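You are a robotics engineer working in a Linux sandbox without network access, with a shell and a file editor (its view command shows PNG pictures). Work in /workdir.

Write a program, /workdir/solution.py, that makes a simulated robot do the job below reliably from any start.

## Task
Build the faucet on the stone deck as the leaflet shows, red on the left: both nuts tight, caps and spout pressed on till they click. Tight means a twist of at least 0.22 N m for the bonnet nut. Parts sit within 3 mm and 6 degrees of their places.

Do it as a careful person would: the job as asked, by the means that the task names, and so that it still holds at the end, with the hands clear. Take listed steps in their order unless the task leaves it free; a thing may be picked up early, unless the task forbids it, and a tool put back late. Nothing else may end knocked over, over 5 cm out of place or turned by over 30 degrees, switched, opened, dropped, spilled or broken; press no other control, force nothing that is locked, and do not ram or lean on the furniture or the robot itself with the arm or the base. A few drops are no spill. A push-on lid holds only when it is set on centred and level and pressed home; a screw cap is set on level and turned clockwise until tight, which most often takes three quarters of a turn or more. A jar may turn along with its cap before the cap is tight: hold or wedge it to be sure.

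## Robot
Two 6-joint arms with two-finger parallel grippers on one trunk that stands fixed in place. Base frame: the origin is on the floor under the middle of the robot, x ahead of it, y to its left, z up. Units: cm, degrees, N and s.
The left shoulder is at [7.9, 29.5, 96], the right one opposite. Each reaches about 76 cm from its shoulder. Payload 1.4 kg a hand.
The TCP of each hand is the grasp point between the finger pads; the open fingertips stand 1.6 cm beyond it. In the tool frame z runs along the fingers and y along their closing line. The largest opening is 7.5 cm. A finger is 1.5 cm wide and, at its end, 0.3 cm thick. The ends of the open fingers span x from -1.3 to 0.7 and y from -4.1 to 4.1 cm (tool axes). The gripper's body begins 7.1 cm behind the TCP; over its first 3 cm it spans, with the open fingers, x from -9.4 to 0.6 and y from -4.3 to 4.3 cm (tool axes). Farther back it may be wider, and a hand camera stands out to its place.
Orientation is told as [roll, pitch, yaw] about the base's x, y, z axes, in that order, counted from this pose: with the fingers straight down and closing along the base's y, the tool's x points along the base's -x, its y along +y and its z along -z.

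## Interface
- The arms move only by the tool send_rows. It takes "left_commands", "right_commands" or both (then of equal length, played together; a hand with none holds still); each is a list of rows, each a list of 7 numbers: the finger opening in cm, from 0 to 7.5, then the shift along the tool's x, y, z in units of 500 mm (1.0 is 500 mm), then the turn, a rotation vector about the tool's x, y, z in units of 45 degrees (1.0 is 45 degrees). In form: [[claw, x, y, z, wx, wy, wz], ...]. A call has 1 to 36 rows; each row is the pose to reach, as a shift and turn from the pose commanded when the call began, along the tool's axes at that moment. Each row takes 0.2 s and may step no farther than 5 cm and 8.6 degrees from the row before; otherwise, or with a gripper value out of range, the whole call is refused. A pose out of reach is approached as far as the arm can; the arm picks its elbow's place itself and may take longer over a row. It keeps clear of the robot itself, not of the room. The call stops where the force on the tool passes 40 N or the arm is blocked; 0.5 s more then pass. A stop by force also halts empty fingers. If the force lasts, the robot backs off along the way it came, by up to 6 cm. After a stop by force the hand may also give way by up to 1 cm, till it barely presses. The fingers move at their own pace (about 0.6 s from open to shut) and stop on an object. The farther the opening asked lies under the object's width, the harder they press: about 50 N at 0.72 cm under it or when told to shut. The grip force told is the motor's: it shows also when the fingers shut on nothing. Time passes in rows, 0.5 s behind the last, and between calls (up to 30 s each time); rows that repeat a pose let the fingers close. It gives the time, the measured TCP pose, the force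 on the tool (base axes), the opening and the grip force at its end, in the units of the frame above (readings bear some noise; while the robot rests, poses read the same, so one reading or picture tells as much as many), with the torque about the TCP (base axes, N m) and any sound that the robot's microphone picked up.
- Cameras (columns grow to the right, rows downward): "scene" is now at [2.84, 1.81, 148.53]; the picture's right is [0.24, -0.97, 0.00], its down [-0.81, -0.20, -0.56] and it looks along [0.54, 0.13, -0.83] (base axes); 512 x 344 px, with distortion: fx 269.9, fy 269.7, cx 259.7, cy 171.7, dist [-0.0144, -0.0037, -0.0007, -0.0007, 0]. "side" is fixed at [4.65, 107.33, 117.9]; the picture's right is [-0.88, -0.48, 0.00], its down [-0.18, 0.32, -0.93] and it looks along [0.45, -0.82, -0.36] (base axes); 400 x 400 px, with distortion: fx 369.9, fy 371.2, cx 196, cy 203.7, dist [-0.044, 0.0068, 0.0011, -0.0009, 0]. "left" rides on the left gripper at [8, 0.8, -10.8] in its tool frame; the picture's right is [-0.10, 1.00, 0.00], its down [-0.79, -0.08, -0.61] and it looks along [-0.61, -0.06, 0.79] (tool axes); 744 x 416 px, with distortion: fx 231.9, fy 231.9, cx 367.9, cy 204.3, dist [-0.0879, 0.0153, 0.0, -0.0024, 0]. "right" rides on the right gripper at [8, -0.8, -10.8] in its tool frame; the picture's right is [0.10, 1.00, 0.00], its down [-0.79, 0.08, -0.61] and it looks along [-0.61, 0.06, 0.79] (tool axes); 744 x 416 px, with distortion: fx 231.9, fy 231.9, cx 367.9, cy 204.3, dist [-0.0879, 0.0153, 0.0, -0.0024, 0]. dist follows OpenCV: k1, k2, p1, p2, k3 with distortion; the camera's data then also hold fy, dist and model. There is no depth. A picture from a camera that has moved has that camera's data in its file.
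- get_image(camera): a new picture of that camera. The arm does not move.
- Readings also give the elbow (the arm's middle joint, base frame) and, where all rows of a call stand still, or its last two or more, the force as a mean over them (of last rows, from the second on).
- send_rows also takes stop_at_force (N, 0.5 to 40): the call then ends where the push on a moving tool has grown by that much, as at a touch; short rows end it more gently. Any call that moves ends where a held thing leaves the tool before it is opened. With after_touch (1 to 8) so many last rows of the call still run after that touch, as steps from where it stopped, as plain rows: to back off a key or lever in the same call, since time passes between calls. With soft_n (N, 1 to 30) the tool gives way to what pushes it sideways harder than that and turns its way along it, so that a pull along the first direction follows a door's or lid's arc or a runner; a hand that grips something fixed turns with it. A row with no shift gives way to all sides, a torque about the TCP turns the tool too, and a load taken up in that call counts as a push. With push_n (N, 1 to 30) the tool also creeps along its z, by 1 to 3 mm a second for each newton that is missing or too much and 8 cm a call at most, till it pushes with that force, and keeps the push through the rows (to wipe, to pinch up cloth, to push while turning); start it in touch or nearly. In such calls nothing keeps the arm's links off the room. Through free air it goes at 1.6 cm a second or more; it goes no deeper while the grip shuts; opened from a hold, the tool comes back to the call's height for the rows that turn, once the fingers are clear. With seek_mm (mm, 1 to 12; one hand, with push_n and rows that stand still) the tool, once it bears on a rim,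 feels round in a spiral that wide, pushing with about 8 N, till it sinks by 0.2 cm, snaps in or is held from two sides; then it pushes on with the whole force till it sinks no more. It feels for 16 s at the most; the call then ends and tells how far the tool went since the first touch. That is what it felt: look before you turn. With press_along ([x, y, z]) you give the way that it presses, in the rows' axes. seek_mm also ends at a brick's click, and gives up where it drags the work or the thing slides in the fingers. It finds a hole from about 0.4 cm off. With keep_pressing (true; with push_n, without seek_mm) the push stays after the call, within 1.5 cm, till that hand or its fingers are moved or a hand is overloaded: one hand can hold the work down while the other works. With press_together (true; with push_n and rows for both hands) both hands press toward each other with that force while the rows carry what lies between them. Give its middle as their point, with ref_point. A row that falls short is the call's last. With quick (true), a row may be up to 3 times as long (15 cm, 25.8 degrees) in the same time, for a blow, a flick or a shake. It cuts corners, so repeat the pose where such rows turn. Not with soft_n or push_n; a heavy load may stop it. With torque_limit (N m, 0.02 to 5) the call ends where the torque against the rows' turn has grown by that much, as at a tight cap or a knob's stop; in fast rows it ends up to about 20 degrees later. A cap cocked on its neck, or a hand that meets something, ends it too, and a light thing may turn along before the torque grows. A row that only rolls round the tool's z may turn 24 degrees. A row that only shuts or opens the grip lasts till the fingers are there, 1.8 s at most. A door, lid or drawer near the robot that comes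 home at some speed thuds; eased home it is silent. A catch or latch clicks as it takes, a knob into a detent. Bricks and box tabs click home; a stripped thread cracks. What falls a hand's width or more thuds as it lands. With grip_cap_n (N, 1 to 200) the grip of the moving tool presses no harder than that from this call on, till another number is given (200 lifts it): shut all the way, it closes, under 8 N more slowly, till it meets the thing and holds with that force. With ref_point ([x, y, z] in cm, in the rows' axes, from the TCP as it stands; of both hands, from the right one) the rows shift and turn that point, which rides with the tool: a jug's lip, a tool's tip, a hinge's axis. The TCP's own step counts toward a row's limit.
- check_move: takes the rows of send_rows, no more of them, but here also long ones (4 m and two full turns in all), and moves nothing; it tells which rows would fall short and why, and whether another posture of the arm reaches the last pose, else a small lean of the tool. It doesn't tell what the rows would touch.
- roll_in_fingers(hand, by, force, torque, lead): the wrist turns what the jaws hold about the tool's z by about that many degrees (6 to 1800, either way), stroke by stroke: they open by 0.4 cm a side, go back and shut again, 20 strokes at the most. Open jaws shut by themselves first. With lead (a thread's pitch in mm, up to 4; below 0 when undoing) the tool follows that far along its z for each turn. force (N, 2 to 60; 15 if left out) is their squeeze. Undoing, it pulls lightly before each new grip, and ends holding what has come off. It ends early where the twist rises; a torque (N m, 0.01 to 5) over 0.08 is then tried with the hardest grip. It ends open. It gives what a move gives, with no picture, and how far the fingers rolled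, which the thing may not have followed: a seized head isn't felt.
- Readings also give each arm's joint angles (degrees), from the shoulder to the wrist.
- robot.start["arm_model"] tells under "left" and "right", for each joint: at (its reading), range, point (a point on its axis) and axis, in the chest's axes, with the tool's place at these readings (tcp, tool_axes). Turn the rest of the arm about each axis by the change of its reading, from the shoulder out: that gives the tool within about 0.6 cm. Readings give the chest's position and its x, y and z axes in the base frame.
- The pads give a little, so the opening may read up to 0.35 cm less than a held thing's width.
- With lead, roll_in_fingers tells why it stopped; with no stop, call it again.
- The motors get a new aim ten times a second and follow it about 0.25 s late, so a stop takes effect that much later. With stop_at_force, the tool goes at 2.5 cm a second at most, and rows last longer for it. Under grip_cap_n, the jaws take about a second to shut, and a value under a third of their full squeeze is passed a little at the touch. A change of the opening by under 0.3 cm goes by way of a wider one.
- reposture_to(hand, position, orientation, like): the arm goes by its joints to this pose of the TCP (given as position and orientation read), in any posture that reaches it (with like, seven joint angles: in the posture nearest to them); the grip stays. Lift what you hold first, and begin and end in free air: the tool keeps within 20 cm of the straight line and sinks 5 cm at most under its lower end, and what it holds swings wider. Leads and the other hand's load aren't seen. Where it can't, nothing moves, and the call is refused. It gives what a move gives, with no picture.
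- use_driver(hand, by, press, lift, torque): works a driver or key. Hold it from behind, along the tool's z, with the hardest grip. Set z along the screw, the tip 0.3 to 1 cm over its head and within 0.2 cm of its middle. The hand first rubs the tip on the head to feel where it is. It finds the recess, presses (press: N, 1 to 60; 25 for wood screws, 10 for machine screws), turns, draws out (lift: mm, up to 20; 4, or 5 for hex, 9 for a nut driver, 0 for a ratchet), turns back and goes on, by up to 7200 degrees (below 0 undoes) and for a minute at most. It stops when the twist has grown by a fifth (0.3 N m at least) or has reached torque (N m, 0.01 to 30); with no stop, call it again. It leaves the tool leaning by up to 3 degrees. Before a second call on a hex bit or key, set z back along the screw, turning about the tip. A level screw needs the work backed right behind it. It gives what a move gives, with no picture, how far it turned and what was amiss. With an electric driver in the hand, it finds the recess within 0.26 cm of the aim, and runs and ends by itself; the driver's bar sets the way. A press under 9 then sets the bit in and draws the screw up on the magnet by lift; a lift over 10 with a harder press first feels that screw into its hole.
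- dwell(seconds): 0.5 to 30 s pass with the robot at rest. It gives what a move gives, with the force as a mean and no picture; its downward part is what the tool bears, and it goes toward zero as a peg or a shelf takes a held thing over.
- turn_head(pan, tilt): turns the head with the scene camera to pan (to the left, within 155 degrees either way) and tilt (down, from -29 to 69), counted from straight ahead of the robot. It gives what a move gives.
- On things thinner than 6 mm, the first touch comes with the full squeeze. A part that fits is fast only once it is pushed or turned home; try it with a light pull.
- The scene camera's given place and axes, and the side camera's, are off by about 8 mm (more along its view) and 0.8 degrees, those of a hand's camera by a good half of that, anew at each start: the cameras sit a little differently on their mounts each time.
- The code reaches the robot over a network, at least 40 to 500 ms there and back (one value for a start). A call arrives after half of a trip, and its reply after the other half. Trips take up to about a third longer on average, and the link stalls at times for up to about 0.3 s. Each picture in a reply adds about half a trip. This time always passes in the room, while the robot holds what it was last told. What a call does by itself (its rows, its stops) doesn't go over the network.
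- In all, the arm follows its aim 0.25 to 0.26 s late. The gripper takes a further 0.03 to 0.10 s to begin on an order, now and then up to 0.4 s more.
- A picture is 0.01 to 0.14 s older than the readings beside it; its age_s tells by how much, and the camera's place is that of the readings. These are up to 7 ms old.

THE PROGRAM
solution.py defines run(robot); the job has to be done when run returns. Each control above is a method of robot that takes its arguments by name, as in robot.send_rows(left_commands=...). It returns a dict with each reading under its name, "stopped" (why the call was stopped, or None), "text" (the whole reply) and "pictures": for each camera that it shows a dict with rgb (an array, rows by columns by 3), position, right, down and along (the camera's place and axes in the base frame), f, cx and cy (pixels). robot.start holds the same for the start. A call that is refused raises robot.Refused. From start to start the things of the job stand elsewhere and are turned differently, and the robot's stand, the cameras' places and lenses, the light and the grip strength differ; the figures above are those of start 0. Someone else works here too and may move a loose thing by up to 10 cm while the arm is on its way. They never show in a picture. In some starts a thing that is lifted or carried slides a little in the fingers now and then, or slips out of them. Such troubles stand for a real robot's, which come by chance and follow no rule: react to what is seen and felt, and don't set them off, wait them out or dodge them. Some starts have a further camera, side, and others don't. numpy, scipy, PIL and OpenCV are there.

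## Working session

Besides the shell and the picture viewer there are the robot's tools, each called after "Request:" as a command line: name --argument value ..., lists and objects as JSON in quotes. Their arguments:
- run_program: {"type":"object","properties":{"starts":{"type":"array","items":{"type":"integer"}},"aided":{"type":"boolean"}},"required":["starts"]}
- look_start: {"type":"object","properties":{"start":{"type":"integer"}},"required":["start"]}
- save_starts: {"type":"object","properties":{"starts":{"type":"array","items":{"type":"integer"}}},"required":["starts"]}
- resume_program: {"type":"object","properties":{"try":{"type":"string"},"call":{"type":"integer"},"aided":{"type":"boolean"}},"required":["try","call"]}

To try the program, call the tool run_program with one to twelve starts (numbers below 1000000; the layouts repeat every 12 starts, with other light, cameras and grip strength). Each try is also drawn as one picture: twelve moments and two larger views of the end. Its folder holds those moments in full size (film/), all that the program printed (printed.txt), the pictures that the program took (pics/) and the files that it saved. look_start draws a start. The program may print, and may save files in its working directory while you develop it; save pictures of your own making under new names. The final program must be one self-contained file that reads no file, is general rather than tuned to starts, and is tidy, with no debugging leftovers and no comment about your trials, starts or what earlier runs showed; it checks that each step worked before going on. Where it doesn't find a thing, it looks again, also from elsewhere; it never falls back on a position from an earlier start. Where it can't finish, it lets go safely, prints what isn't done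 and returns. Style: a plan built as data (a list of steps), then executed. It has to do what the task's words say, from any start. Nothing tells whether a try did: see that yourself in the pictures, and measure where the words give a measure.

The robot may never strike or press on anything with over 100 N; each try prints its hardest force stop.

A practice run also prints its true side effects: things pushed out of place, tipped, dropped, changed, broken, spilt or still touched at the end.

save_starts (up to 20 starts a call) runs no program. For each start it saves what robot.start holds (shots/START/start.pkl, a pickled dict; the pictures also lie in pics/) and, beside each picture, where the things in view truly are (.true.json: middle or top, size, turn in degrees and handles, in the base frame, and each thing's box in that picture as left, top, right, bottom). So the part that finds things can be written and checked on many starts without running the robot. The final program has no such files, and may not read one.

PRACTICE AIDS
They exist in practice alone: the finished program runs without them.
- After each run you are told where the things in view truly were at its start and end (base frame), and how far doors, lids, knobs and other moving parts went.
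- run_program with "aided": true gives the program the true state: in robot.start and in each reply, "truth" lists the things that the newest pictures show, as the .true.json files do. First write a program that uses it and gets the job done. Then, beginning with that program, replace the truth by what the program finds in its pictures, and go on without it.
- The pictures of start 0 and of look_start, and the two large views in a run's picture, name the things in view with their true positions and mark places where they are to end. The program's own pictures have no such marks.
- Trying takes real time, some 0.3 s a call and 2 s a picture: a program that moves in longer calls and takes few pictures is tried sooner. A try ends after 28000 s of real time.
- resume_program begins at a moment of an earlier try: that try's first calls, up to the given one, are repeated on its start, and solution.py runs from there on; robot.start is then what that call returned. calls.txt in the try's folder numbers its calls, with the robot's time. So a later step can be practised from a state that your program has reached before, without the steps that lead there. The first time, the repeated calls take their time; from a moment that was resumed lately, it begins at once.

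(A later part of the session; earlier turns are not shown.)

```bash
cd /workdir; cut -c1-200 runs/027_start44/trace.txt | sed -n '63,$p' | grep -vE "^    (align|look.*lr:T.4)" | head -70
```

```text
fit lift rod guide: the left hand fell short
  slip_on left lean 60 tip 4.5 off 2 spare 18.0
    look[88] d:T.42/.46 lr:T.50 err [ 0.1  -0.17 -0.14] tilt 1/1 deckpos [3.4  0.14] foot 7.2
    look[98] d:T.73/.73 lr:T.37/.44 err [-0.1   0.3  -0.29] tilt 1/9 deckpos [ 3.52 -0.15] foot 4.1
    look[106] d:T.73/.72 lr:T.38/.38 err [-0.18  0.45 -0.68] tilt 9/0 deckpos [ 3.64 -0.45] foot 3.6
    look[108] d:T.72/.72 lr:T.37/.48 err [ 0.24  0.53 -0.46] tilt 9/3 deckpos [ 4.15 -0.61] foot 3.7
    look[112] d:T.71/.72 lr:T.39/.38 err [ 0.26  0.33 -0.13] tilt 8/1 deckpos [ 3.33 -0.37] foot 2.5
    look[118] d:T.69/.70 lr:T.38/.33 err [ 0.31  0.51 -0.28] tilt 8/0 deckpos [ 3.45 -0.66] foot 1.9
    look[120] d:T.69/.70 lr:T.35/.30 err [ 0.32  0.62 -0.21] tilt 8/0 deckpos [ 3.46 -0.76] foot 1.8
    look[122] d:T.69/.72 lr:T.37/.29 err [ 0.43  0.64 -0.27] tilt 8/1 deckpos [ 3.36 -0.77] foot 1.3
    [123] heard: thud
    look[126] d:T.65/.67 lr:F.12 err [-9.61  5.83 11.57] tilt 90/0 deckpos [13.79 -5.15] foot -6.7
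STEP 31 press_home lift rod guide call 126 t 204.9 cpu 67
  approach lift rod at [56.8  10.37 81.14] left lean 41 tip 4.5 off 2 spare 10.0
    look[129] d:T.44/.47 bc:T.65/.72 lr:F.06 err [-9.61  5.83 11.57] tilt 90/0 deckpos [13.79 -5.15] foot -6.7
    look[131] lr:F.12 err [-9.61  5.83 11.57] tilt 90/0 deckpos [13.79 -5.15] foot -6.7
    crept in 4, miss [0.06 0.01 0.05]
    shut gap 0.0 force 42.9
press_home lift rod guide: the fingers missed the lift rod
  searched[138] lift rod: truth [([67.0, 4.3, 74.3], 90)] (array([44.5 , -8.36, 74.51]), '', 'err [-26.27 -12.76   0.35] tilt 90/88')
  approach lift rod at [44.5  -8.36 74.51] left lean -45 tip 5.6 bite 0.25 off 42 spare 12.5
    look[145] d:T.71/.73 t:T.77 bn:T.67/.66 lr:T.54/.55 err [-26.3  -12.81   0.24] tilt 90/89
    look[147] lr:T.52/.52 err [-26.28 -12.84   0.19] tilt 90/89
    crept in 8, miss [-0.24  0.18 -0.2 ]
    press[156] 2  F [ 0.8 -0.9  7.7] gap 2.39 foot 
    shut gap 0.25 force 55.9
press_home lift rod guide: the left hand fell short
  slip_on left lean -45 tip 5.6 bite 0.25 off -118 spare 5.5
    look[163] d:F.13/.14 lr:F.28 err [-10.56   5.51  16.2 ] tilt 90/5 deckpos [13.79 -5.15] foot -6.7
    [164] stopped in row 3 (left hand): the held thing left the tool; the commanded pose is now the measured one
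press_home lift rod guide: the lift rod slipped out of the fingers
    [165] heard: thud, thud
  searched[167] lift rod: truth [([67.0, 4.3, 74.3], 90)] NOT FOUND
press_home lift rod guide: the left hand has no clear way
  searched[167] lift rod: truth [([67.0, 4.3, 74.3], 90)] NOT FOUND
press_home lift rod guide: the left hand has no clear way
  searched[167] lift rod: truth [([67.0, 4.3, 74.3], 90)] NOT FOUND
press_home lift rod guide: the left hand has no clear way
  searched[167] lift rod: truth [([67.0, 4.3, 74.3], 90)] NOT FOUND
press_home lift rod guide: the left hand has no clear way
  searched[167] lift rod: truth [([67.0, 4.3, 74.3], 90)] NOT FOUND
press_home lift rod guide: the left hand has no clear way
FAILED 31
STEP 32 fit white rod cap guide call 169 t 297.5 cpu 82
  approach white rod cap at [ 35.66 -37.05  74.05] right lean 52 tip 0.75 off 53 spare 31.0
    look[171] d:T.58 t:F.19 t:F.09 tb:F.20/.24 wrc:T.31/.34 err [ 0.24  0.07 -0.01] tilt 0/1
    look[173] wrc:T.38/.38 err [ 0.25  0.08 -0.05] tilt 0/1
    crept in 4, miss [-0.05 -0.07  0.06]
    shut gap 1.61 force 55.9
    look[180] wrc:T.43 err [ 0.21  0.01 -0.05] tilt 0/2 deckpos [-13.84 -48.58] foot -2.8
  insert right lean 52 tip 0.75 off 3 spare 3.6
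    look[184] d:T.78 wrc:T.38/.35 err [ 0.15  0.15 -0.01] tilt 1/1 deckpos [ 4.64 -0.48] foot 13.1
    look[186] d:T.81 wrc:T.42 err [ 0.13  0.06 -0.01] tilt 3/3 deckpos [ 4.26 -0.7 ] foot 9.5
    crept in 7, miss [0.16 0.08 0.22]
    look[194] d:T.80 wrc:T.41/.39 err [ 0.21  0.14 -0.07] tilt 2/2 deckpos [ 3.42 -0.16] foot 9.5
    crept in 5, miss [ 0.01  0.04 -0.03]
    press[200] 3  F [-0.8  1.1  2.6] gap 1.61 foot [ 3.89 -0.04  7.09]
fit white rod cap guide: the white rod cap does not go on
  insert right lean 52 tip 0.75 off 3 spare 3.6
    look[204] d:T.79 wrc:T.40/.41 err [ 0.14  0.05 -0.02] tilt 2/2 deckpos [ 3.43 -0.26] foot 12.1
    look[206] d:T.80 wrc:T.42 err [ 0.17  0.08 -0.01] tilt 2/2 deckpos [ 3.43 -0.26] foot 10.3
    crept in 7, miss [-0.3  -0.12 -0.52]
    look[214] d:T.77 wrc:T.37/.36 err [0.14 0.05 0.03] tilt 0/0 deckpos [3.9  0.07] foot 10.4
    crept in 4, miss [ 0.04 -0.09 -0.04]
    press[219] 3  F [0.5 0.8 3.2] gap 1.61 foot [3.8  0.03 6.96]
fit white rod cap guide: the white rod cap does not go on
  insert right lean 52 tip 0.75 off 3 spare 3.6
    look[223] d:T.79 wrc:T.40/.39 err [ 0.18  0.03 -0.01] tilt 2/2 deckpos [ 3.43 -0.26] foot 12.1
    look[225] d:T.78 wrc:T.41/.39 err [0.1  0.06 0.02] tilt 1/2 deckpos [ 3.53 -0.25] foot 10.1
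    crept in 4, miss [ 0.03 -0.05  0.04]
```

```bash
cd /workdir && wc src/*.py && cat src/92_fitter.py src/99_plan.py
```

```text
   118    393   3039 src/10_geometry.py
   157   1167   9083 src/20_shapes.py
   163   1178   8938 src/30_things.py
   210   1459  11485 src/40_vision.py
   145   1195   8024 src/50_kinematics.py
    77    327   2981 src/60_belief.py
   138    794   7464 src/70_arm.py
   305   1848  16156 src/80_scene.py
   343   2433  18788 src/85_planning.py
   273   1393  13390 src/90_worker.py
   329   1885  17298 src/92_fitter.py
    56    177   1950 src/99_plan.py
  2314  14249 118596 total


# ----------------------------------------------------------------------------------------------
# The fitter: the steps that the plan is made of.
# ----------------------------------------------------------------------------------------------

@dataclass(frozen=True)
class Seat:
    """How a part goes onto its post. Heights are those of its foot over the slab."""
    height: float
    entry: float  # here it is level with the top of what it goes onto
    mouth: float  # here the close fit begins
    safe: float  # from here down it may be let go
    force: float
    click_forces: tuple = ()  # if it has to click: what to go on with after the first force
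    wobble: float = 1.0  # how many degrees it may lean there


CARTRIDGE_SEAT, CAP_SEAT = Seat(0.0, 2.1, 2.1, 1.0, 9, wobble=0.35), Seat(7.0, 7.72, 7.72, 7.37, 5, (6, 12))
SEATS = {RED_CARTRIDGE: CARTRIDGE_SEAT, BLUE_CARTRIDGE: CARTRIDGE_SEAT, NUT: Seat(1.6, 7.72, 4.8, 4.45, 6),
         TALL_BASE: Seat(0.0, 7.72, 3.6, 3.25, 7), HANDLE: Seat(4.8, 7.72, 7.72, 6.2, 8),
         RED_CAP: CAP_SEAT, BLUE_CAP: CAP_SEAT, GASKET: Seat(0.0, 5.8, 5.8, 1.5, 4), LOW_BASE: Seat(0.5, 5.8, 5.8, 3.5, 6),
         ROD: Seat(0.0, 3.1, 3.1, 1.4, 4, wobble=0.35), ROD_CAP: Seat(8.4, 9.4, 9.4, 8.9, 3, (3, 8)),
         SPOUT: Seat(2.7, 5.8, 5.8, 4.6, 8, (8, 14), wobble=3.0)}
CORES = RED_CARTRIDGE, BLUE_CARTRIDGE, ROD  # the parts that others are threaded onto
TIGHT, TIGHT_HEIGHT = 0.5, 1.2  # N m as read, with the wrist's friction in it; where a nut then sits
SQUARE = 3.0  # degrees
ROCKING = (0, 0), (3, 0), (1, 2.5), (1, -2.5), (-2, 0)  # degrees ahead and aside
SINKING = 0.022  # cm that the hand's reading sinks for each N that it presses
MOST_CARRIES, MOST_SLIDES = 7, 3
ORDER = [(RED_CARTRIDGE, "hot"), (BLUE_CARTRIDGE, "cold"), (NUT, "hot"), (NUT, "cold"), (TALL_BASE, "hot"), (TALL_BASE, "cold"),
         (HANDLE, "hot"), (HANDLE, "cold"), (RED_CAP, "hot"), (BLUE_CAP, "cold"), (GASKET, "shank"), (LOW_BASE, "shank")]


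class Fitter(Worker):
    def __init__(self, robot):
        super().__init__(robot)
        self.parts = {}  # by kind and post
        self.leg = None

    def part(self, kind, post):
        """The part that goes there. Of two alike, each goes to the post on its side."""
        if (kind, post) not in self.parts:
            deck = self.scene.pose(self.scene.deck)
            free = [thing for thing in self.scene.parts if thing.kind is kind and thing not in self.parts.values()]
            self.parts[kind, post] = max(self.scene.known(free), default=free[0],
                                         key=lambda thing: POSTS[post][1] * deck[:3, 1] @ self.scene.foot(thing))
        return self.parts[kind, post]

    def stack(self, post):
        """The parts that are on the post."""
        return [thing for (_, its_post), thing in self.parts.items() if its_post == post and thing.fitted]

    def bearer(self, kind, post):
        """What such a part is fitted to: the cartridge or rod in the post, or else the deck."""
        return next((thing for thing in self.stack(post) if thing.kind in CORES and kind not in CORES), self.scene.deck)

    def on_axis(self, kind, post, height):
        """The pose of such a part at this height on the post, leaning as its bearer does."""
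        deck, bearer = self.scene.pose(self.scene.deck), self.bearer(kind, post)
        if bearer is self.scene.deck:
            return deck @ on_post(post, height)
        core = self.scene.belief.poses[bearer]
        return deck @ frame(apply(core, Z * height), turn_onto(Z, core[:3, 2]))

    def on_deck(self, thing):
        """The height of the thing's foot over the slab, and how far it is turned from its proper way."""
        pose = inverse(self.scene.pose(self.scene.deck)) @ self.scene.pose(thing)
        return pose[2, 3] - SLAB_TOP, wrap(heading(pose[:3, 0]), thing.kind.period) if thing.kind.period else 0.0

    def clicked(self, post):
        """Whether the last sound that was heard while a hand was at this post was that of clicking on."""
        back = inverse(self.scene.pose(self.scene.deck))
        sounds = sorted((sound for arm in self.arms.values() for sound in arm.sounds), key=lambda sound: sound[0])
        words = [word for _, place, word in sounds if post == min(POSTS, key=lambda at: norm(apply(back, place)[:2] - POSTS[at]))]
        return words[-1:] == ["snap"]

    def mount(self, thing, post, height, yaw, seated=None):
        """The part is on its post: at this height, or down on its seat."""
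        scene, seat = self.scene, SEATS[thing.kind]
        seated = seated or seat.height
        drop, bearer = max(height - seated, 0) / 2, self.bearer(thing.kind, post)
        pose = inverse(scene.pose(bearer)) @ self.on_axis(thing.kind, post, seated + drop) @ upright(0, yaw)
        thing.holder, thing.rest, thing.on_stand = bearer, UPRIGHT, False
        scene.belief.assign(thing, scene.belief.fixed(pose), spread((0.04, 0.04, 0.12 + drop), (seat.wobble, seat.wobble, 4)))

    def leave(self, arm, thing, post, height, yaw):
        """Let go of a part on its post, and look how it sits."""
        self.mount(thing, post, height, yaw)
        self.withdraw(arm, thing)
        self.look(arm, self.scene.deck, *self.stack(post))
        if self.on_deck(thing)[0] < SEATS[thing.kind].height - 0.7:
            self.scene.forget(thing)
            raise Mishap(f"the {thing.kind.name} is not to be seen on its post")

    def find_all(self):
        self.survey([self.scene.deck, *self.scene.parts])

    def search(self, thing, post):
        """Find a part whose place is unknown: first on its post or its stand, and round where it was last seen."""
        def may_be(pose):
            return norm((near - pose[:3, 3])[:2]) < 4 and not scene.distrust(kind, pose)

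        def borne_out():
            if all(scene.match(shot, thing, scene.estimate(thing))[0].score > kind.faint for shot in shots):
                self.study(shots[0], [thing])
                self.unseen.add(thing)
                return True
            scene.forget(thing)

        scene, kind = self.scene, thing.kind
        if thing in scene.last_seen:
            near = scene.last_seen[thing]
            shots = self.look_round(near)
            for yaw in np.arange(0, kind.period or 1, 15) if may_be(self.on_axis(kind, post, SEATS[kind].height)) else ():
                self.mount(thing, post, SEATS[kind].height + 1, yaw)
                if borne_out():
                    return
            if thing in scene.empty_stands and may_be(scene.empty_stands[thing]):
                thing.rest = frame(Z * kind.raised)
                scene.settle(thing, scene.empty_stands[thing])
                if borne_out():
                    thing.on_stand = True
                    del scene.empty_stands[thing]
                    return
            if scene.find([thing], shots, (near[:2] - 18, near[:2] + 18)):
                return
        self.survey([thing])

    def next_leg(self, thing, post):
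        """The part's next carry, if there is one. One that cannot be gripped where it stands is first slid nearer."""
        scene, kind, seat = self.scene, thing.kind, SEATS[thing.kind]
        for _ in range(MOST_SLIDES + 1):
            lowest = seat.height + kind.raised
            goal = self.on_axis(kind, post, lowest), seat.entry + 1 - lowest
            leg = plan_leg(scene, thing, scene.pose(thing), *goal)
            drag = not leg and kind.hollow and not thing.fallen and plan_drag(scene, thing, *goal)
            if not drag:
                return leg
            self.drag(thing, *drag)
            self.search(thing, post)
        return None

    def draw_near(self):
        """While the deck is bare, slide the parts nearer that would be out of reach when their turn comes."""
        scene = self.scene
        scene.foreseen.clear()
        for kind, post in ORDER:
            thing = self.part(kind, post)
            if not scene.known([thing]):
                self.search(thing, post)
            if kind.hollow:
                self.next_leg(thing, post)
            scene.foreseen[thing] = self.on_axis(kind, post, SEATS[kind].height)
        scene.foreseen.clear()

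    def fit(self, kind, post):
        scene, thing = self.scene, self.part(kind, post)
        for _ in range(MOST_CARRIES):
            if not scene.known([thing]):
                self.search(thing, post)
            if thing.fitted:
                return
            if not thing.holder:
                self.leg = self.next_leg(thing, post)
                if not self.leg:
                    (scene.give_up if thing.fallen else scene.forget)(thing)
                    raise Mishap(f"the {kind.name} is out of reach")
                self.pick_up(thing, self.leg.take)
            if self.leg.stop:
                self.set_down(thing.holder, self.leg.put, self.leg.stop.put.pose, self.leg.stop.rest)
            else:
                (self.slip_on if kind.slender else self.insert)(thing.holder, self.leg.put, post)
        raise Mishap(f"the {kind.name} does not get to its place")

    def insert(self, arm, hold, post):
        def hand(height):
            return self.hand_for(arm, hold, self.on_axis(thing.kind, post, height))

        def miss(height):
            return lambda: self.on_axis(thing.kind, post, height)[:3, 3] - scene.foot(thing)

        def stuck():
            return self.on_deck(thing)[0] + SINKING * seat.force > seat.safe and not self.clicked(post)

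        scene, thing = self.scene, self.held(arm)
        seat, watched = SEATS[thing.kind], (scene.deck, *self.stack(post), thing)
        self.travel(arm, within_reach(arm.side, hand(seat.entry + 3.5), 1.5))
        self.look(arm, *watched)
        doubtful = thing in self.unseen
        self.move(arm, hand(seat.entry + 1.4), 1.0)
        self.look(arm, *watched)
        if doubtful and thing in self.unseen:
            self.put_back(arm)
            scene.forget(thing)
            raise Mishap(f"the {thing.kind.name} has shifted in the fingers")
        self.creep(arm, miss(seat.entry), Z, (0.9, 0.6, 0.35))
        self.look(arm, *watched)
        self.creep(arm, miss(seat.mouth), Z, np.arange(0.2, seat.entry - seat.mouth + 0.21, 0.7)[::-1])
        arm.press(seat.force, 6 + round((seat.mouth - seat.height) * 3.5))
        if stuck():
            arm.press(max(seat.force, 8), 5, seek_mm=4)
        height, yaw = self.on_deck(thing)
        beside = norm(miss(height)()) > 1.2 or height < seat.height - 0.75
        self.checked(arm, (stuck() or beside and not self.clicked(post)) and f"the {thing.kind.name} does not go on")
        self.click(arm, seat, post, hand(seat.height))
        self.leave(arm, thing, post, height + SINKING * seat.force, yaw)

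    def slip_on(self, arm, hold, post):
        """For a slender part: the other hand watches its foot from the side.
        A push makes the wrist give way and the foot slide outward. So the foot is aimed a little short, is pushed
        only while it is on that aim, and once it is well on the post it is left to slide down."""
        def short():
            return -0.1 * outward(arm.side, scene.foot(thing))

        def hand(height):
            return shifted(self.hand_for(arm, hold, self.on_axis(thing.kind, post, height)), short())

        def lower(by):
            self.checked(arm, arm.align(within_reach(arm.side, hand(self.on_deck(thing)[0]), 0.7), scene.foot(thing), -by))

        scene, thing, watcher = self.scene, self.held(arm), self.arms[OTHER[arm.side]]
        seat, watched = SEATS[thing.kind], (scene.deck, *self.stack(post), thing)
        self.travel(arm, within_reach(arm.side, hand(seat.entry + 4), 1.5))
        self.look(arm, *watched)
        for over in (2.6, 2.0):
            lower(max(self.on_deck(thing)[0] - seat.entry - over, 0))
        self.out.add(watcher.side)
        watcher.claw = FULLY_OPEN
        sights = apply(self.on_axis(thing.kind, post, seat.entry), np.outer((0.7, 0.2, min(hold.grip.tip + 0.5, 9)), Z))
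        shunned = joined([(thing.shape.moved(scene.pose(thing)) + arm.shape()).moved(frame(Z * -drop)) for drop in (0, 5, 10)])
        for lookout in plan_watch(scene.solids([thing]) + arm.shape(), shunned, watcher.side, sights):
            self.travel(watcher, lookout)
            self.look(watcher, *watched)
        to_go, waits = self.on_deck(thing)[0] - seat.safe + 2.2, 0
        while to_go > 0:
            height = self.on_deck(thing)[0]
            astray = norm(self.on_axis(thing.kind, post, height)[:3, 3] + short() - scene.foot(thing))
            if height < seat.entry - 0.5 and astray > 0.8:
                break
            if height < seat.safe:
                return self.leave(arm, thing, post, *self.on_deck(thing))
            waits = (waits + 1) % 4 if astray > 0.16 and abs(height - seat.entry + 0.1) < 0.9 else 0
            lower(0.4 * (not waits))
            to_go -= 0.4 * (not waits)
            self.look(watcher, *watched)
        raise Mishap(f"the {thing.kind.name} does not go on")

    def click(self, arm, seat, post, proper):
        """Press till it clicks. That takes the part in line with its post, but the joints give way under the load:
        so the hand is brought back to its proper pose, and rocked about it."""
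        pivot = self.scene.pose(self.scene.deck) @ on_post(post, seat.height)
        for force, (ahead, aside) in itertools.product(seat.click_forces, ROCKING):
            if not self.clicked(post):
                rocked = swung(proper, turn(turn(Z * hand_yaw(proper)) @ (aside, ahead, 0)), pivot[:3, 3])
                arm.align(rocked, pivot[:3, 3], 0.0, 5, **arm.downward(force))

    def regrip(self, thing, angle=0.0):
        """Bring a hand round a part on its post. Gives the arm, and how much of this turn it can make."""
        hold, stroke = plan_stroke(self.scene, thing, angle)
        if not hold:
            raise Mishap(f"the {thing.kind.name} is out of reach")
        return self.approach(thing, hold), stroke

    def press_home(self, kind, post):
        """Unless a part has clicked, or is seen to be down on its seat, press it again."""
        def home(play):
            return self.clicked(post) if seat.click_forces else self.on_deck(thing)[0] < seat.height + play

        self.fit(kind, post)
        seat, thing = SEATS[kind], self.part(kind, post)
        if home(0.25) and (seat.click_forces or thing not in self.unseen):
            return
        arm, _ = self.regrip(thing)
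        self.shut(arm, thing)
        proper = arm.hand().pose
        arm.press(seat.force if seat.click_forces else 14, 8)
        self.click(arm, seat, post, proper)
        self.leave(arm, thing, post, *self.on_deck(thing))
        if not home(0.4):
            raise Mishap(f"the {kind.name} does not go home")

    def swing(self, arm, pose, angle, **options):
        """Turn the hand round the axis of this pose, till it is that far from where its hold has it."""
        hold = self.holds[arm]
        now = wrap(hand_yaw(arm.hand().pose) - hand_yaw(hold.hand(pose)))
        angles = np.linspace(now, angle, math.ceil(abs(angle - now) / 8) + 2)[1:]
        return arm.follow([arm.joints_for(hold.hand(pose @ upright(0, a))) for a in angles], **options)

    def tighten(self, kind, post):
        def twist():
            return (arm.torque + cross(arm.hand().pose[:3, 3] - pose[:3, 3], arm.force) / 100)[2]

        self.fit(kind, post)
        nut = self.part(kind, post)
        (arm, stroke), pose = self.regrip(nut, -360), self.scene.pose(nut)
        for _ in range(round(1800 / -stroke)):
            self.shut(arm, nut)
            stopped = self.swing(arm, pose, stroke, torque_limit=0.15)
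            for _ in range(5 * bool(stopped)):
                if twist() < TIGHT:
                    arm.nudge(0 * Z, -4 * Z, pose[:3, 3], rest=2)
            if twist() >= TIGHT:
                self.mount(nut, post, TIGHT_HEIGHT, 0.0, TIGHT_HEIGHT)
                return self.withdraw(arm, nut)
            arm.grip(self.holds[arm].grip.opening)
            arm.find_aim()
            pose = shifted(pose, Z * stroke / 3600)
            self.checked(arm, self.swing(arm, pose, 0.0))
        raise Mishap("the nut does not get tight")

    def square(self, kind, post):
        """Turn a part on its post till it points the proper way. One that clicks is lifted, lest it lock on the way."""
        self.fit(kind, post)
        thing, lift = self.part(kind, post), Z * 1.3 * bool(SEATS[kind].click_forces)
        for _ in range(5):
            if abs(self.on_deck(thing)[1]) < SQUARE + 1.5 * (kind is SPOUT and self.clicked(post)):
                return
            arm, stroke = self.regrip(thing, -self.on_deck(thing)[1])
            self.shut(arm, thing)
            (height, yaw), before = self.on_deck(thing), hand_yaw(arm.hand().pose)
            arm.nudge(lift, rows=3)
            self.swing(arm, shifted(self.scene.pose(thing), lift), stroke, torque_limit=0.5)
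            self.leave(arm, thing, post, height, yaw + hand_yaw(arm.hand().pose) - before)
        raise Mishap(f"the {kind.name} does not turn into line")

    def inspect(self):
        for shot in self.look_round(self.scene.foot(self.scene.deck)):
            self.study(shot, self.parts.values())


# ----------------------------------------------------------------------------------------------
# The plan, in the leaflet's order. A step that finds its work done only checks it.
# ----------------------------------------------------------------------------------------------

def steps(actions, *parts):
    return [(action, kind, post) for kind, post in parts for action in actions.split()]


def pair(hot, cold=None):
    return (hot, "hot"), (cold or hot, "cold")


PLAN = [
    ("find_all",),
    ("draw_near",),
    *steps("fit press_home", *pair(RED_CARTRIDGE, BLUE_CARTRIDGE)),
    *steps("fit press_home tighten", *pair(NUT)),
    *steps("fit press_home", *pair(TALL_BASE)),
    *steps("fit press_home square", *pair(HANDLE)),
    *steps("fit press_home", *pair(RED_CAP, BLUE_CAP)),
    *steps("fit press_home", (GASKET, "shank"), (LOW_BASE, "shank"), (ROD, "guide"), (ROD_CAP, "guide")),
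    *steps("fit square press_home", (SPOUT, "shank")),
    ("inspect",),
    *steps("square", *pair(HANDLE), (SPOUT, "shank")),
    *steps("press_home", *pair(RED_CAP, BLUE_CAP), (ROD_CAP, "guide"), (SPOUT, "shank")),
]
TRIES = 8


def describe(step):
    return " ".join(getattr(word, "name", word) for word in step)


def carry_out(fitter, step):
    """Tells whether the step was done."""
    for attempt in range(TRIES):
        try:
            if attempt:
                fitter.recover()
            getattr(fitter, step[0])(*step[1:])
            return True
        except (Mishap, fitter.robot.Refused) as mishap:
            print(f"{describe(step)}: {mishap}")
    return False


def run(robot):
    fitter = Fitter(robot)
    left = list(itertools.dropwhile(lambda step: carry_out(fitter, step), PLAN))
    if left:
        with contextlib.suppress(Mishap, robot.Refused):
            fitter.recover()
    carry_out(fitter, ("stand_clear",))
    print("Not done: " + "; ".join(map(describe, left)) if left else "The faucet is built.")
```

```bash
cd /workdir && cat src/90_worker.py
```

```text
# ----------------------------------------------------------------------------------------------
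# The worker: moving about, looking, taking things and letting them go.
# ----------------------------------------------------------------------------------------------

PARKED = {side: polar(side, -50 * MIRROR[side], 28, 101, 12) for side in SIDES}
# For each round of looking about: the head's turn, and each hand's lookouts as bearing, radius and lean.
ROUNDS = ((0, {"left": ((25, 36, 10), (-5, 44, 15), (-30, 36, 5)), "right": ((-15, 36, 10), (15, 44, 15), (40, 40, 5))}),
          (20, {"left": ((20, 52, 25), (0, 55, 30), (-18, 52, 25)), "right": ((-10, 50, 25), (15, 55, 30), (35, 55, 30))}),
          (-25, {"left": ((55, 34, 0), (5, 28, 0), (-45, 32, 0)), "right": ((-35, 32, 0), (0, 28, 0), (45, 30, 0))}))
SHOVED = spread((0.7, 0.7, 0.05), (1, 1, 8))


class Worker:
    def __init__(self, robot):
        self.robot, self.scene = robot, Scene()
        self.arms = {side: Arm(robot, self.scene.belief, side) for side in SIDES}
        self.out = set(SIDES)  # the arms that are not parked
        self.holds = {}  # how each arm has its fingers round a thing
        self.origins = {}  # where each thing was last picked up
        self.unseen = set()  # the things that were not where the last picture should have shown them
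        self.head = robot.start["head pan, tilt"]

    def held(self, arm):
        return next((thing for thing in self.scene.parts if thing.holder is arm), None)

    def checked(self, arm, stopped):
        """Make sure that a move went through, and that what the hand held is still in it."""
        thing = self.held(arm)
        if thing and arm.gap < 0.15 + (self.holds[arm].grip.width - 0.6) * bool(stopped):
            self.scene.forget(thing)
            raise Mishap(f"the {thing.kind.name} slipped out of the fingers")
        if stopped:
            raise Mishap(stopped)

    def move(self, arm, goal, pace=2.5):
        self.checked(arm, arm.glide(goal, pace))

    def body(self, arm):
        """Balls that fill the hand and what it holds."""
        thing = self.held(arm)
        if not thing:
            return hand_balls(arm.side, round(arm.gap, 1), arm.claw)
        skin = apply(self.scene.belief.poses[thing], thing.shape.skin)
        return np.vstack([np.c_[skin, np.full(len(skin), 0.1)], hand_balls(arm.side, round(arm.gap, 1))])

    def obstacles(self, arm):
        return self.scene.solids([self.held(arm)]) + self.arms[OTHER[arm.side]].shape()

    def travel(self, arm, goal):
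        arm.find_aim()
        stops = plan_way(self.obstacles(arm), arm.side, arm.hand().pose, goal, self.body(arm))
        if stops is None:
            raise Mishap(f"the {arm.side} hand has no clear way")
        for stop in stops:
            self.move(arm, stop, 3.5 if self.held(arm) else 4.5)

    def creep(self, arm, miss, way, backs):
        """Close in on a goal, coming against this way. miss tells the shift that is still to go."""
        for back in backs:
            self.checked(arm, arm.nudge(miss() + back * way, rows=2))
        for share in (0.9, 0.7, 0.5, 0.5):
            if norm(cross(miss(), way)) > 0.1:
                self.checked(arm, arm.nudge(share * (miss() + backs[-1] * way), rows=2))

    def park(self, *sides):
        for side in SIDES:
            if side in sides and side in self.out:
                self.travel(self.arms[side], PARKED[side])
                self.out.remove(side)

    def employ(self, side):
        """That arm, with the other out of its way."""
        self.park(OTHER[side])
        self.out.add(side)
        return self.arms[side]

    def upset(self, thing):
        """How the thing may have shifted unseen."""
        if isinstance(thing.holder, Arm):
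            held = self.scene.belief.poses[thing]
            about_pads = carry(frame(PAD - held[:3, 3]))
            return about_pads @ spread((0.4, 0.02, 0.4), (0.3, 8, 0.3)) @ about_pads.T + spread((0, 0, 0.3), 0, held[:3, :3])
        if thing is self.scene.deck:
            return spread((0.5, 0.5, 0.01), (0.05, 0.05, 1.5))
        if thing.fitted:
            return spread(0, (2, 2, 12)) if thing.kind.period else None
        return SHOVED

    def study(self, shot, things):
        """Only a near shot tells whether a thing has shifted, and none from the hand that holds a slender one."""
        for thing in self.scene.known(things):
            telling = norm(self.scene.foot(thing) - shot.view.eye) < 35 and not (thing.kind.slender and thing.holder is shot.arm)
            seen = self.scene.observe(shot, thing, self.upset(thing) if telling else None)
            if seen is not None:
                (self.unseen.discard if seen else self.unseen.add)(thing)

    def look(self, arm, *things):
        """Take a picture from the hand, and mend from it what is believed of these things."""
        shot = Shot(arm.look(), arm, arm.q, arm.gap)
        self.study(shot, things)
        return shot

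    def look_out(self, arm, bearing, radius, lean, height=98):
        arm.claw, obstacles = FULLY_OPEN, self.scene.solids()
        lookouts = [within_reach(arm.side, polar(arm.side, bearing, radius, height + rise, lean)) for rise in (0, 3, 6, 9)]
        room = clearances(obstacles, arm.side, lookouts, self.body(arm))[0].min(1)
        self.travel(arm, lookouts[np.minimum(room, 3).argmax()])
        shot = self.look(arm)
        self.scene.calibrate(shot)
        return shot

    def look_round(self, point):
        """Two shots of the surroundings of a point."""
        side = min(SIDES, key=lambda side: norm(point - SHOULDER[side]) - 8 * (side in self.out))
        arm, radius = self.employ(side), np.clip(norm((point - SHOULDER[side])[:2]) - 8, 28, 55)
        shots = [self.look_out(arm, heading(outward(side, point)) + aside, radius, max(0, 1.5 * (radius - 36)), 94)
                 for aside in (-8, 8)]
        for shot in shots:
            self.study(shot, [self.scene.deck, *self.scene.trays])
        return shots

    def look_from_head(self, pan):
        self.park(*SIDES)
        self.robot.turn_head(pan=self.head[0] + pan, tilt=self.head[1])
        shot = Shot(View(self.robot.get_image(camera="scene")["pictures"]["scene"]))
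        belief, pose = self.scene.belief, shot.view.pose
        belief.assign("head", belief.fixed(pose), spread((0.7, 0.7, 1.2), 0.7, pose[:3, :3]))
        return shot

    def survey(self, things):
        """Look over the whole bench, from ever new places, till these things are found.
        As one part may have been taken for another, each further round judges the untouched ones anew."""
        scene, earlier = self.scene, []
        for pan, lookouts in ROUNDS:
            fresh = [self.look_out(self.employ(side), *lookout) for side in SIDES for lookout in lookouts[side]]
            shots = [self.look_from_head(pan), *fresh, *earlier]
            for shot, thing in itertools.product(shots, scene.known([scene.deck, *scene.trays])):
                scene.observe(shot, thing)
            for thing in scene.known(scene.parts + scene.rings) if earlier else ():
                if thing.on_stand:
                    del scene.belief.poses[thing]
            if scene.find([scene.deck], shots):
                scene.find(scene.trays, shots)
                scene.find(scene.parts + scene.rings, shots)
            if scene.known(things) == things:
                return
            earlier = fresh
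        raise Mishap("cannot find the " + ", ".join(thing.kind.name for thing in things if not scene.known([thing])))

    def confirm(self, arm, thing, *others):
        """Look whether the thing is still where the hand is heading."""
        before = self.scene.foot(thing)
        self.unseen.discard(thing)
        self.look(arm, *others, thing)
        if thing in self.unseen and not thing.fitted:
            self.scene.give_up(thing)
            raise Mishap(f"the {thing.kind.name} is not where it was")
        if norm(self.scene.foot(thing) - before) > 1.5:
            raise Mishap(f"the {thing.kind.name} has moved")

    def neighbours(self, thing):
        scene = self.scene
        return [other for other in scene.known()
                if other is not thing and (other.kind.large or norm(scene.foot(other) - scene.foot(thing)) < 14)]

    def approach(self, thing, hold):
        """Bring the open hand round the thing."""
        def goal(back=0.0):
            return hold.hand(scene.pose(thing), back)

        scene, arm = self.scene, self.employ(hold.side)
        arm.claw = hold.grip.opening
        self.travel(arm, within_reach(arm.side, goal(hold.clear(thing, scene.pose(thing)) + 2.5), 1.5))
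        self.holds[arm] = hold
        self.confirm(arm, thing, *self.neighbours(thing))
        self.move(arm, goal(2.0))
        self.confirm(arm, thing)
        self.creep(arm, lambda: (goal() - arm.hand().pose)[:3, 3], hold.way(goal()), (1.2, 0.6, 0.25, 0.0))
        tips = apply(goal(), FINGER_END)
        if tips[2] < scene.floor(tips) + 0.2:
            arm.press(2, 4)
        return arm

    def shut(self, arm, thing):
        arm.grip(0.0, grip_cap_n=thing.kind.squeeze)
        if not -0.55 < arm.gap - self.holds[arm].grip.width < 0.3 or arm.gap < 0.15:
            if thing in self.unseen or not thing.fitted:
                self.scene.give_up(thing)
            raise Mishap(f"the fingers missed the {thing.kind.name}")

    def pick_up(self, thing, hold):
        scene, arm = self.scene, self.approach(thing, hold)
        self.shut(arm, thing)
        self.origins[thing], lift = scene.pose(thing), 4 + thing.kind.sunk * thing.on_stand
        if thing.on_stand and thing.kind.has_stand:
            scene.empty_stands[thing] = scene.pose(thing)
        thing.on_stand = False
        scene.pinch(thing, arm, apply(hold.hand(np.eye(4)), PAD))
        self.move(arm, within_reach(arm.side, shifted(arm.hand().pose, Z * lift), 1.0), 2.0)
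        self.look(arm, thing)

    def withdraw(self, arm, thing):
        """Ease off, as fingers that open under a load spring; then open them and draw them clear of the thing."""
        arm.find_aim()
        hold, hand = self.holds.pop(arm), arm.hand().pose
        arm.grip(hold.grip.opening)
        for back in (2.0, hold.clear(thing, self.scene.pose(thing)) + 1.0):
            self.move(arm, within_reach(arm.side, shifted(hand, hold.way(hand) * back), 1.0))

    def hand_for(self, arm, hold, target):
        """The hand's pose that brings what it holds to the target, spun about the target's axis as the hold has it."""
        thing = self.held(arm)
        hand = inverse(self.scene.belief.poses[thing])
        spin = wrap(heading(hold.hand(np.eye(4))[:3, 1]) - heading(hand[:3, 1]))
        if thing.kind.period and abs(wrap(spin, thing.kind.period)) < 6:
            spin -= wrap(spin, thing.kind.period)
        self.holds[arm] = replace(self.holds[arm], head_on=hold.head_on)
        return target @ upright(0, spin) @ hand

    def set_down(self, arm, hold, pose, rest):
        """Let go of the held thing in this pose. Unless it then stands as it was put, it has to be found again."""
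        thing, scene = self.held(arm), self.scene
        self.travel(arm, within_reach(arm.side, self.hand_for(arm, hold, shifted(pose, Z * 3.5)), 1.5))
        self.look(arm, scene.deck, thing)
        self.move(arm, self.hand_for(arm, hold, shifted(pose, Z * 0.6)), 1.5)
        arm.press(3, 6)
        thing.rest = rest
        scene.settle(thing, scene.pose(thing))
        self.withdraw(arm, thing)
        if pose[2, 2] < 0.99:
            scene.forget(thing)

    def put_back(self, arm):
        thing = self.held(arm)
        self.set_down(arm, self.holds[arm], self.origins[thing], thing.rest)

    def drag(self, thing, hook, slide):
        """Slide a hollow thing along with the fingertips in its top."""
        def goal(over=0.0):
            return hook.hand(scene.foot(thing) + Z * (thing.kind.height + over))

        scene, arm = self.scene, self.employ(hook.side)
        arm.claw = 0.0
        self.travel(arm, within_reach(arm.side, goal(5), 1.5))
        self.confirm(arm, thing, *self.neighbours(thing))
        self.move(arm, within_reach(arm.side, goal(2), 0.9), 1.0)
        self.confirm(arm, thing)
        self.creep(arm, lambda: (goal() - arm.hand().pose)[:3, 3], Z, (1.2, 0.7, 0.35))
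        arm.press(2, 5)
        before = arm.hand().pose
        arm.nudge(slide - Z * 0.3, rows=min(36, math.ceil(norm(slide) / 0.3)))
        scene.settle(thing, shifted(scene.pose(thing), (arm.hand().pose - before)[:3, 3]))
        scene.forget(thing)
        arm.find_aim()
        self.move(arm, within_reach(arm.side, shifted(arm.hand().pose, Z * 3), 1.0), 1.0)

    def recover(self):
        """After a mishap: lift what is still held, and draw empty hands clear."""
        for arm, hold in list(self.holds.items()):
            arm.find_aim()
            hand = arm.hand().pose
            if not self.held(arm):
                arm.grip(self.holds.pop(arm).grip.opening)
            arm.glide(within_reach(arm.side, shifted(hand, (Z if self.held(arm) else hold.way(hand)) * 6), 1.5), 2.0)

    def stand_clear(self):
        """Put back what is still held, and park the arms."""
        for arm in self.arms.values():
            if self.held(arm):
                self.put_back(arm)
        self.park(*SIDES)
```

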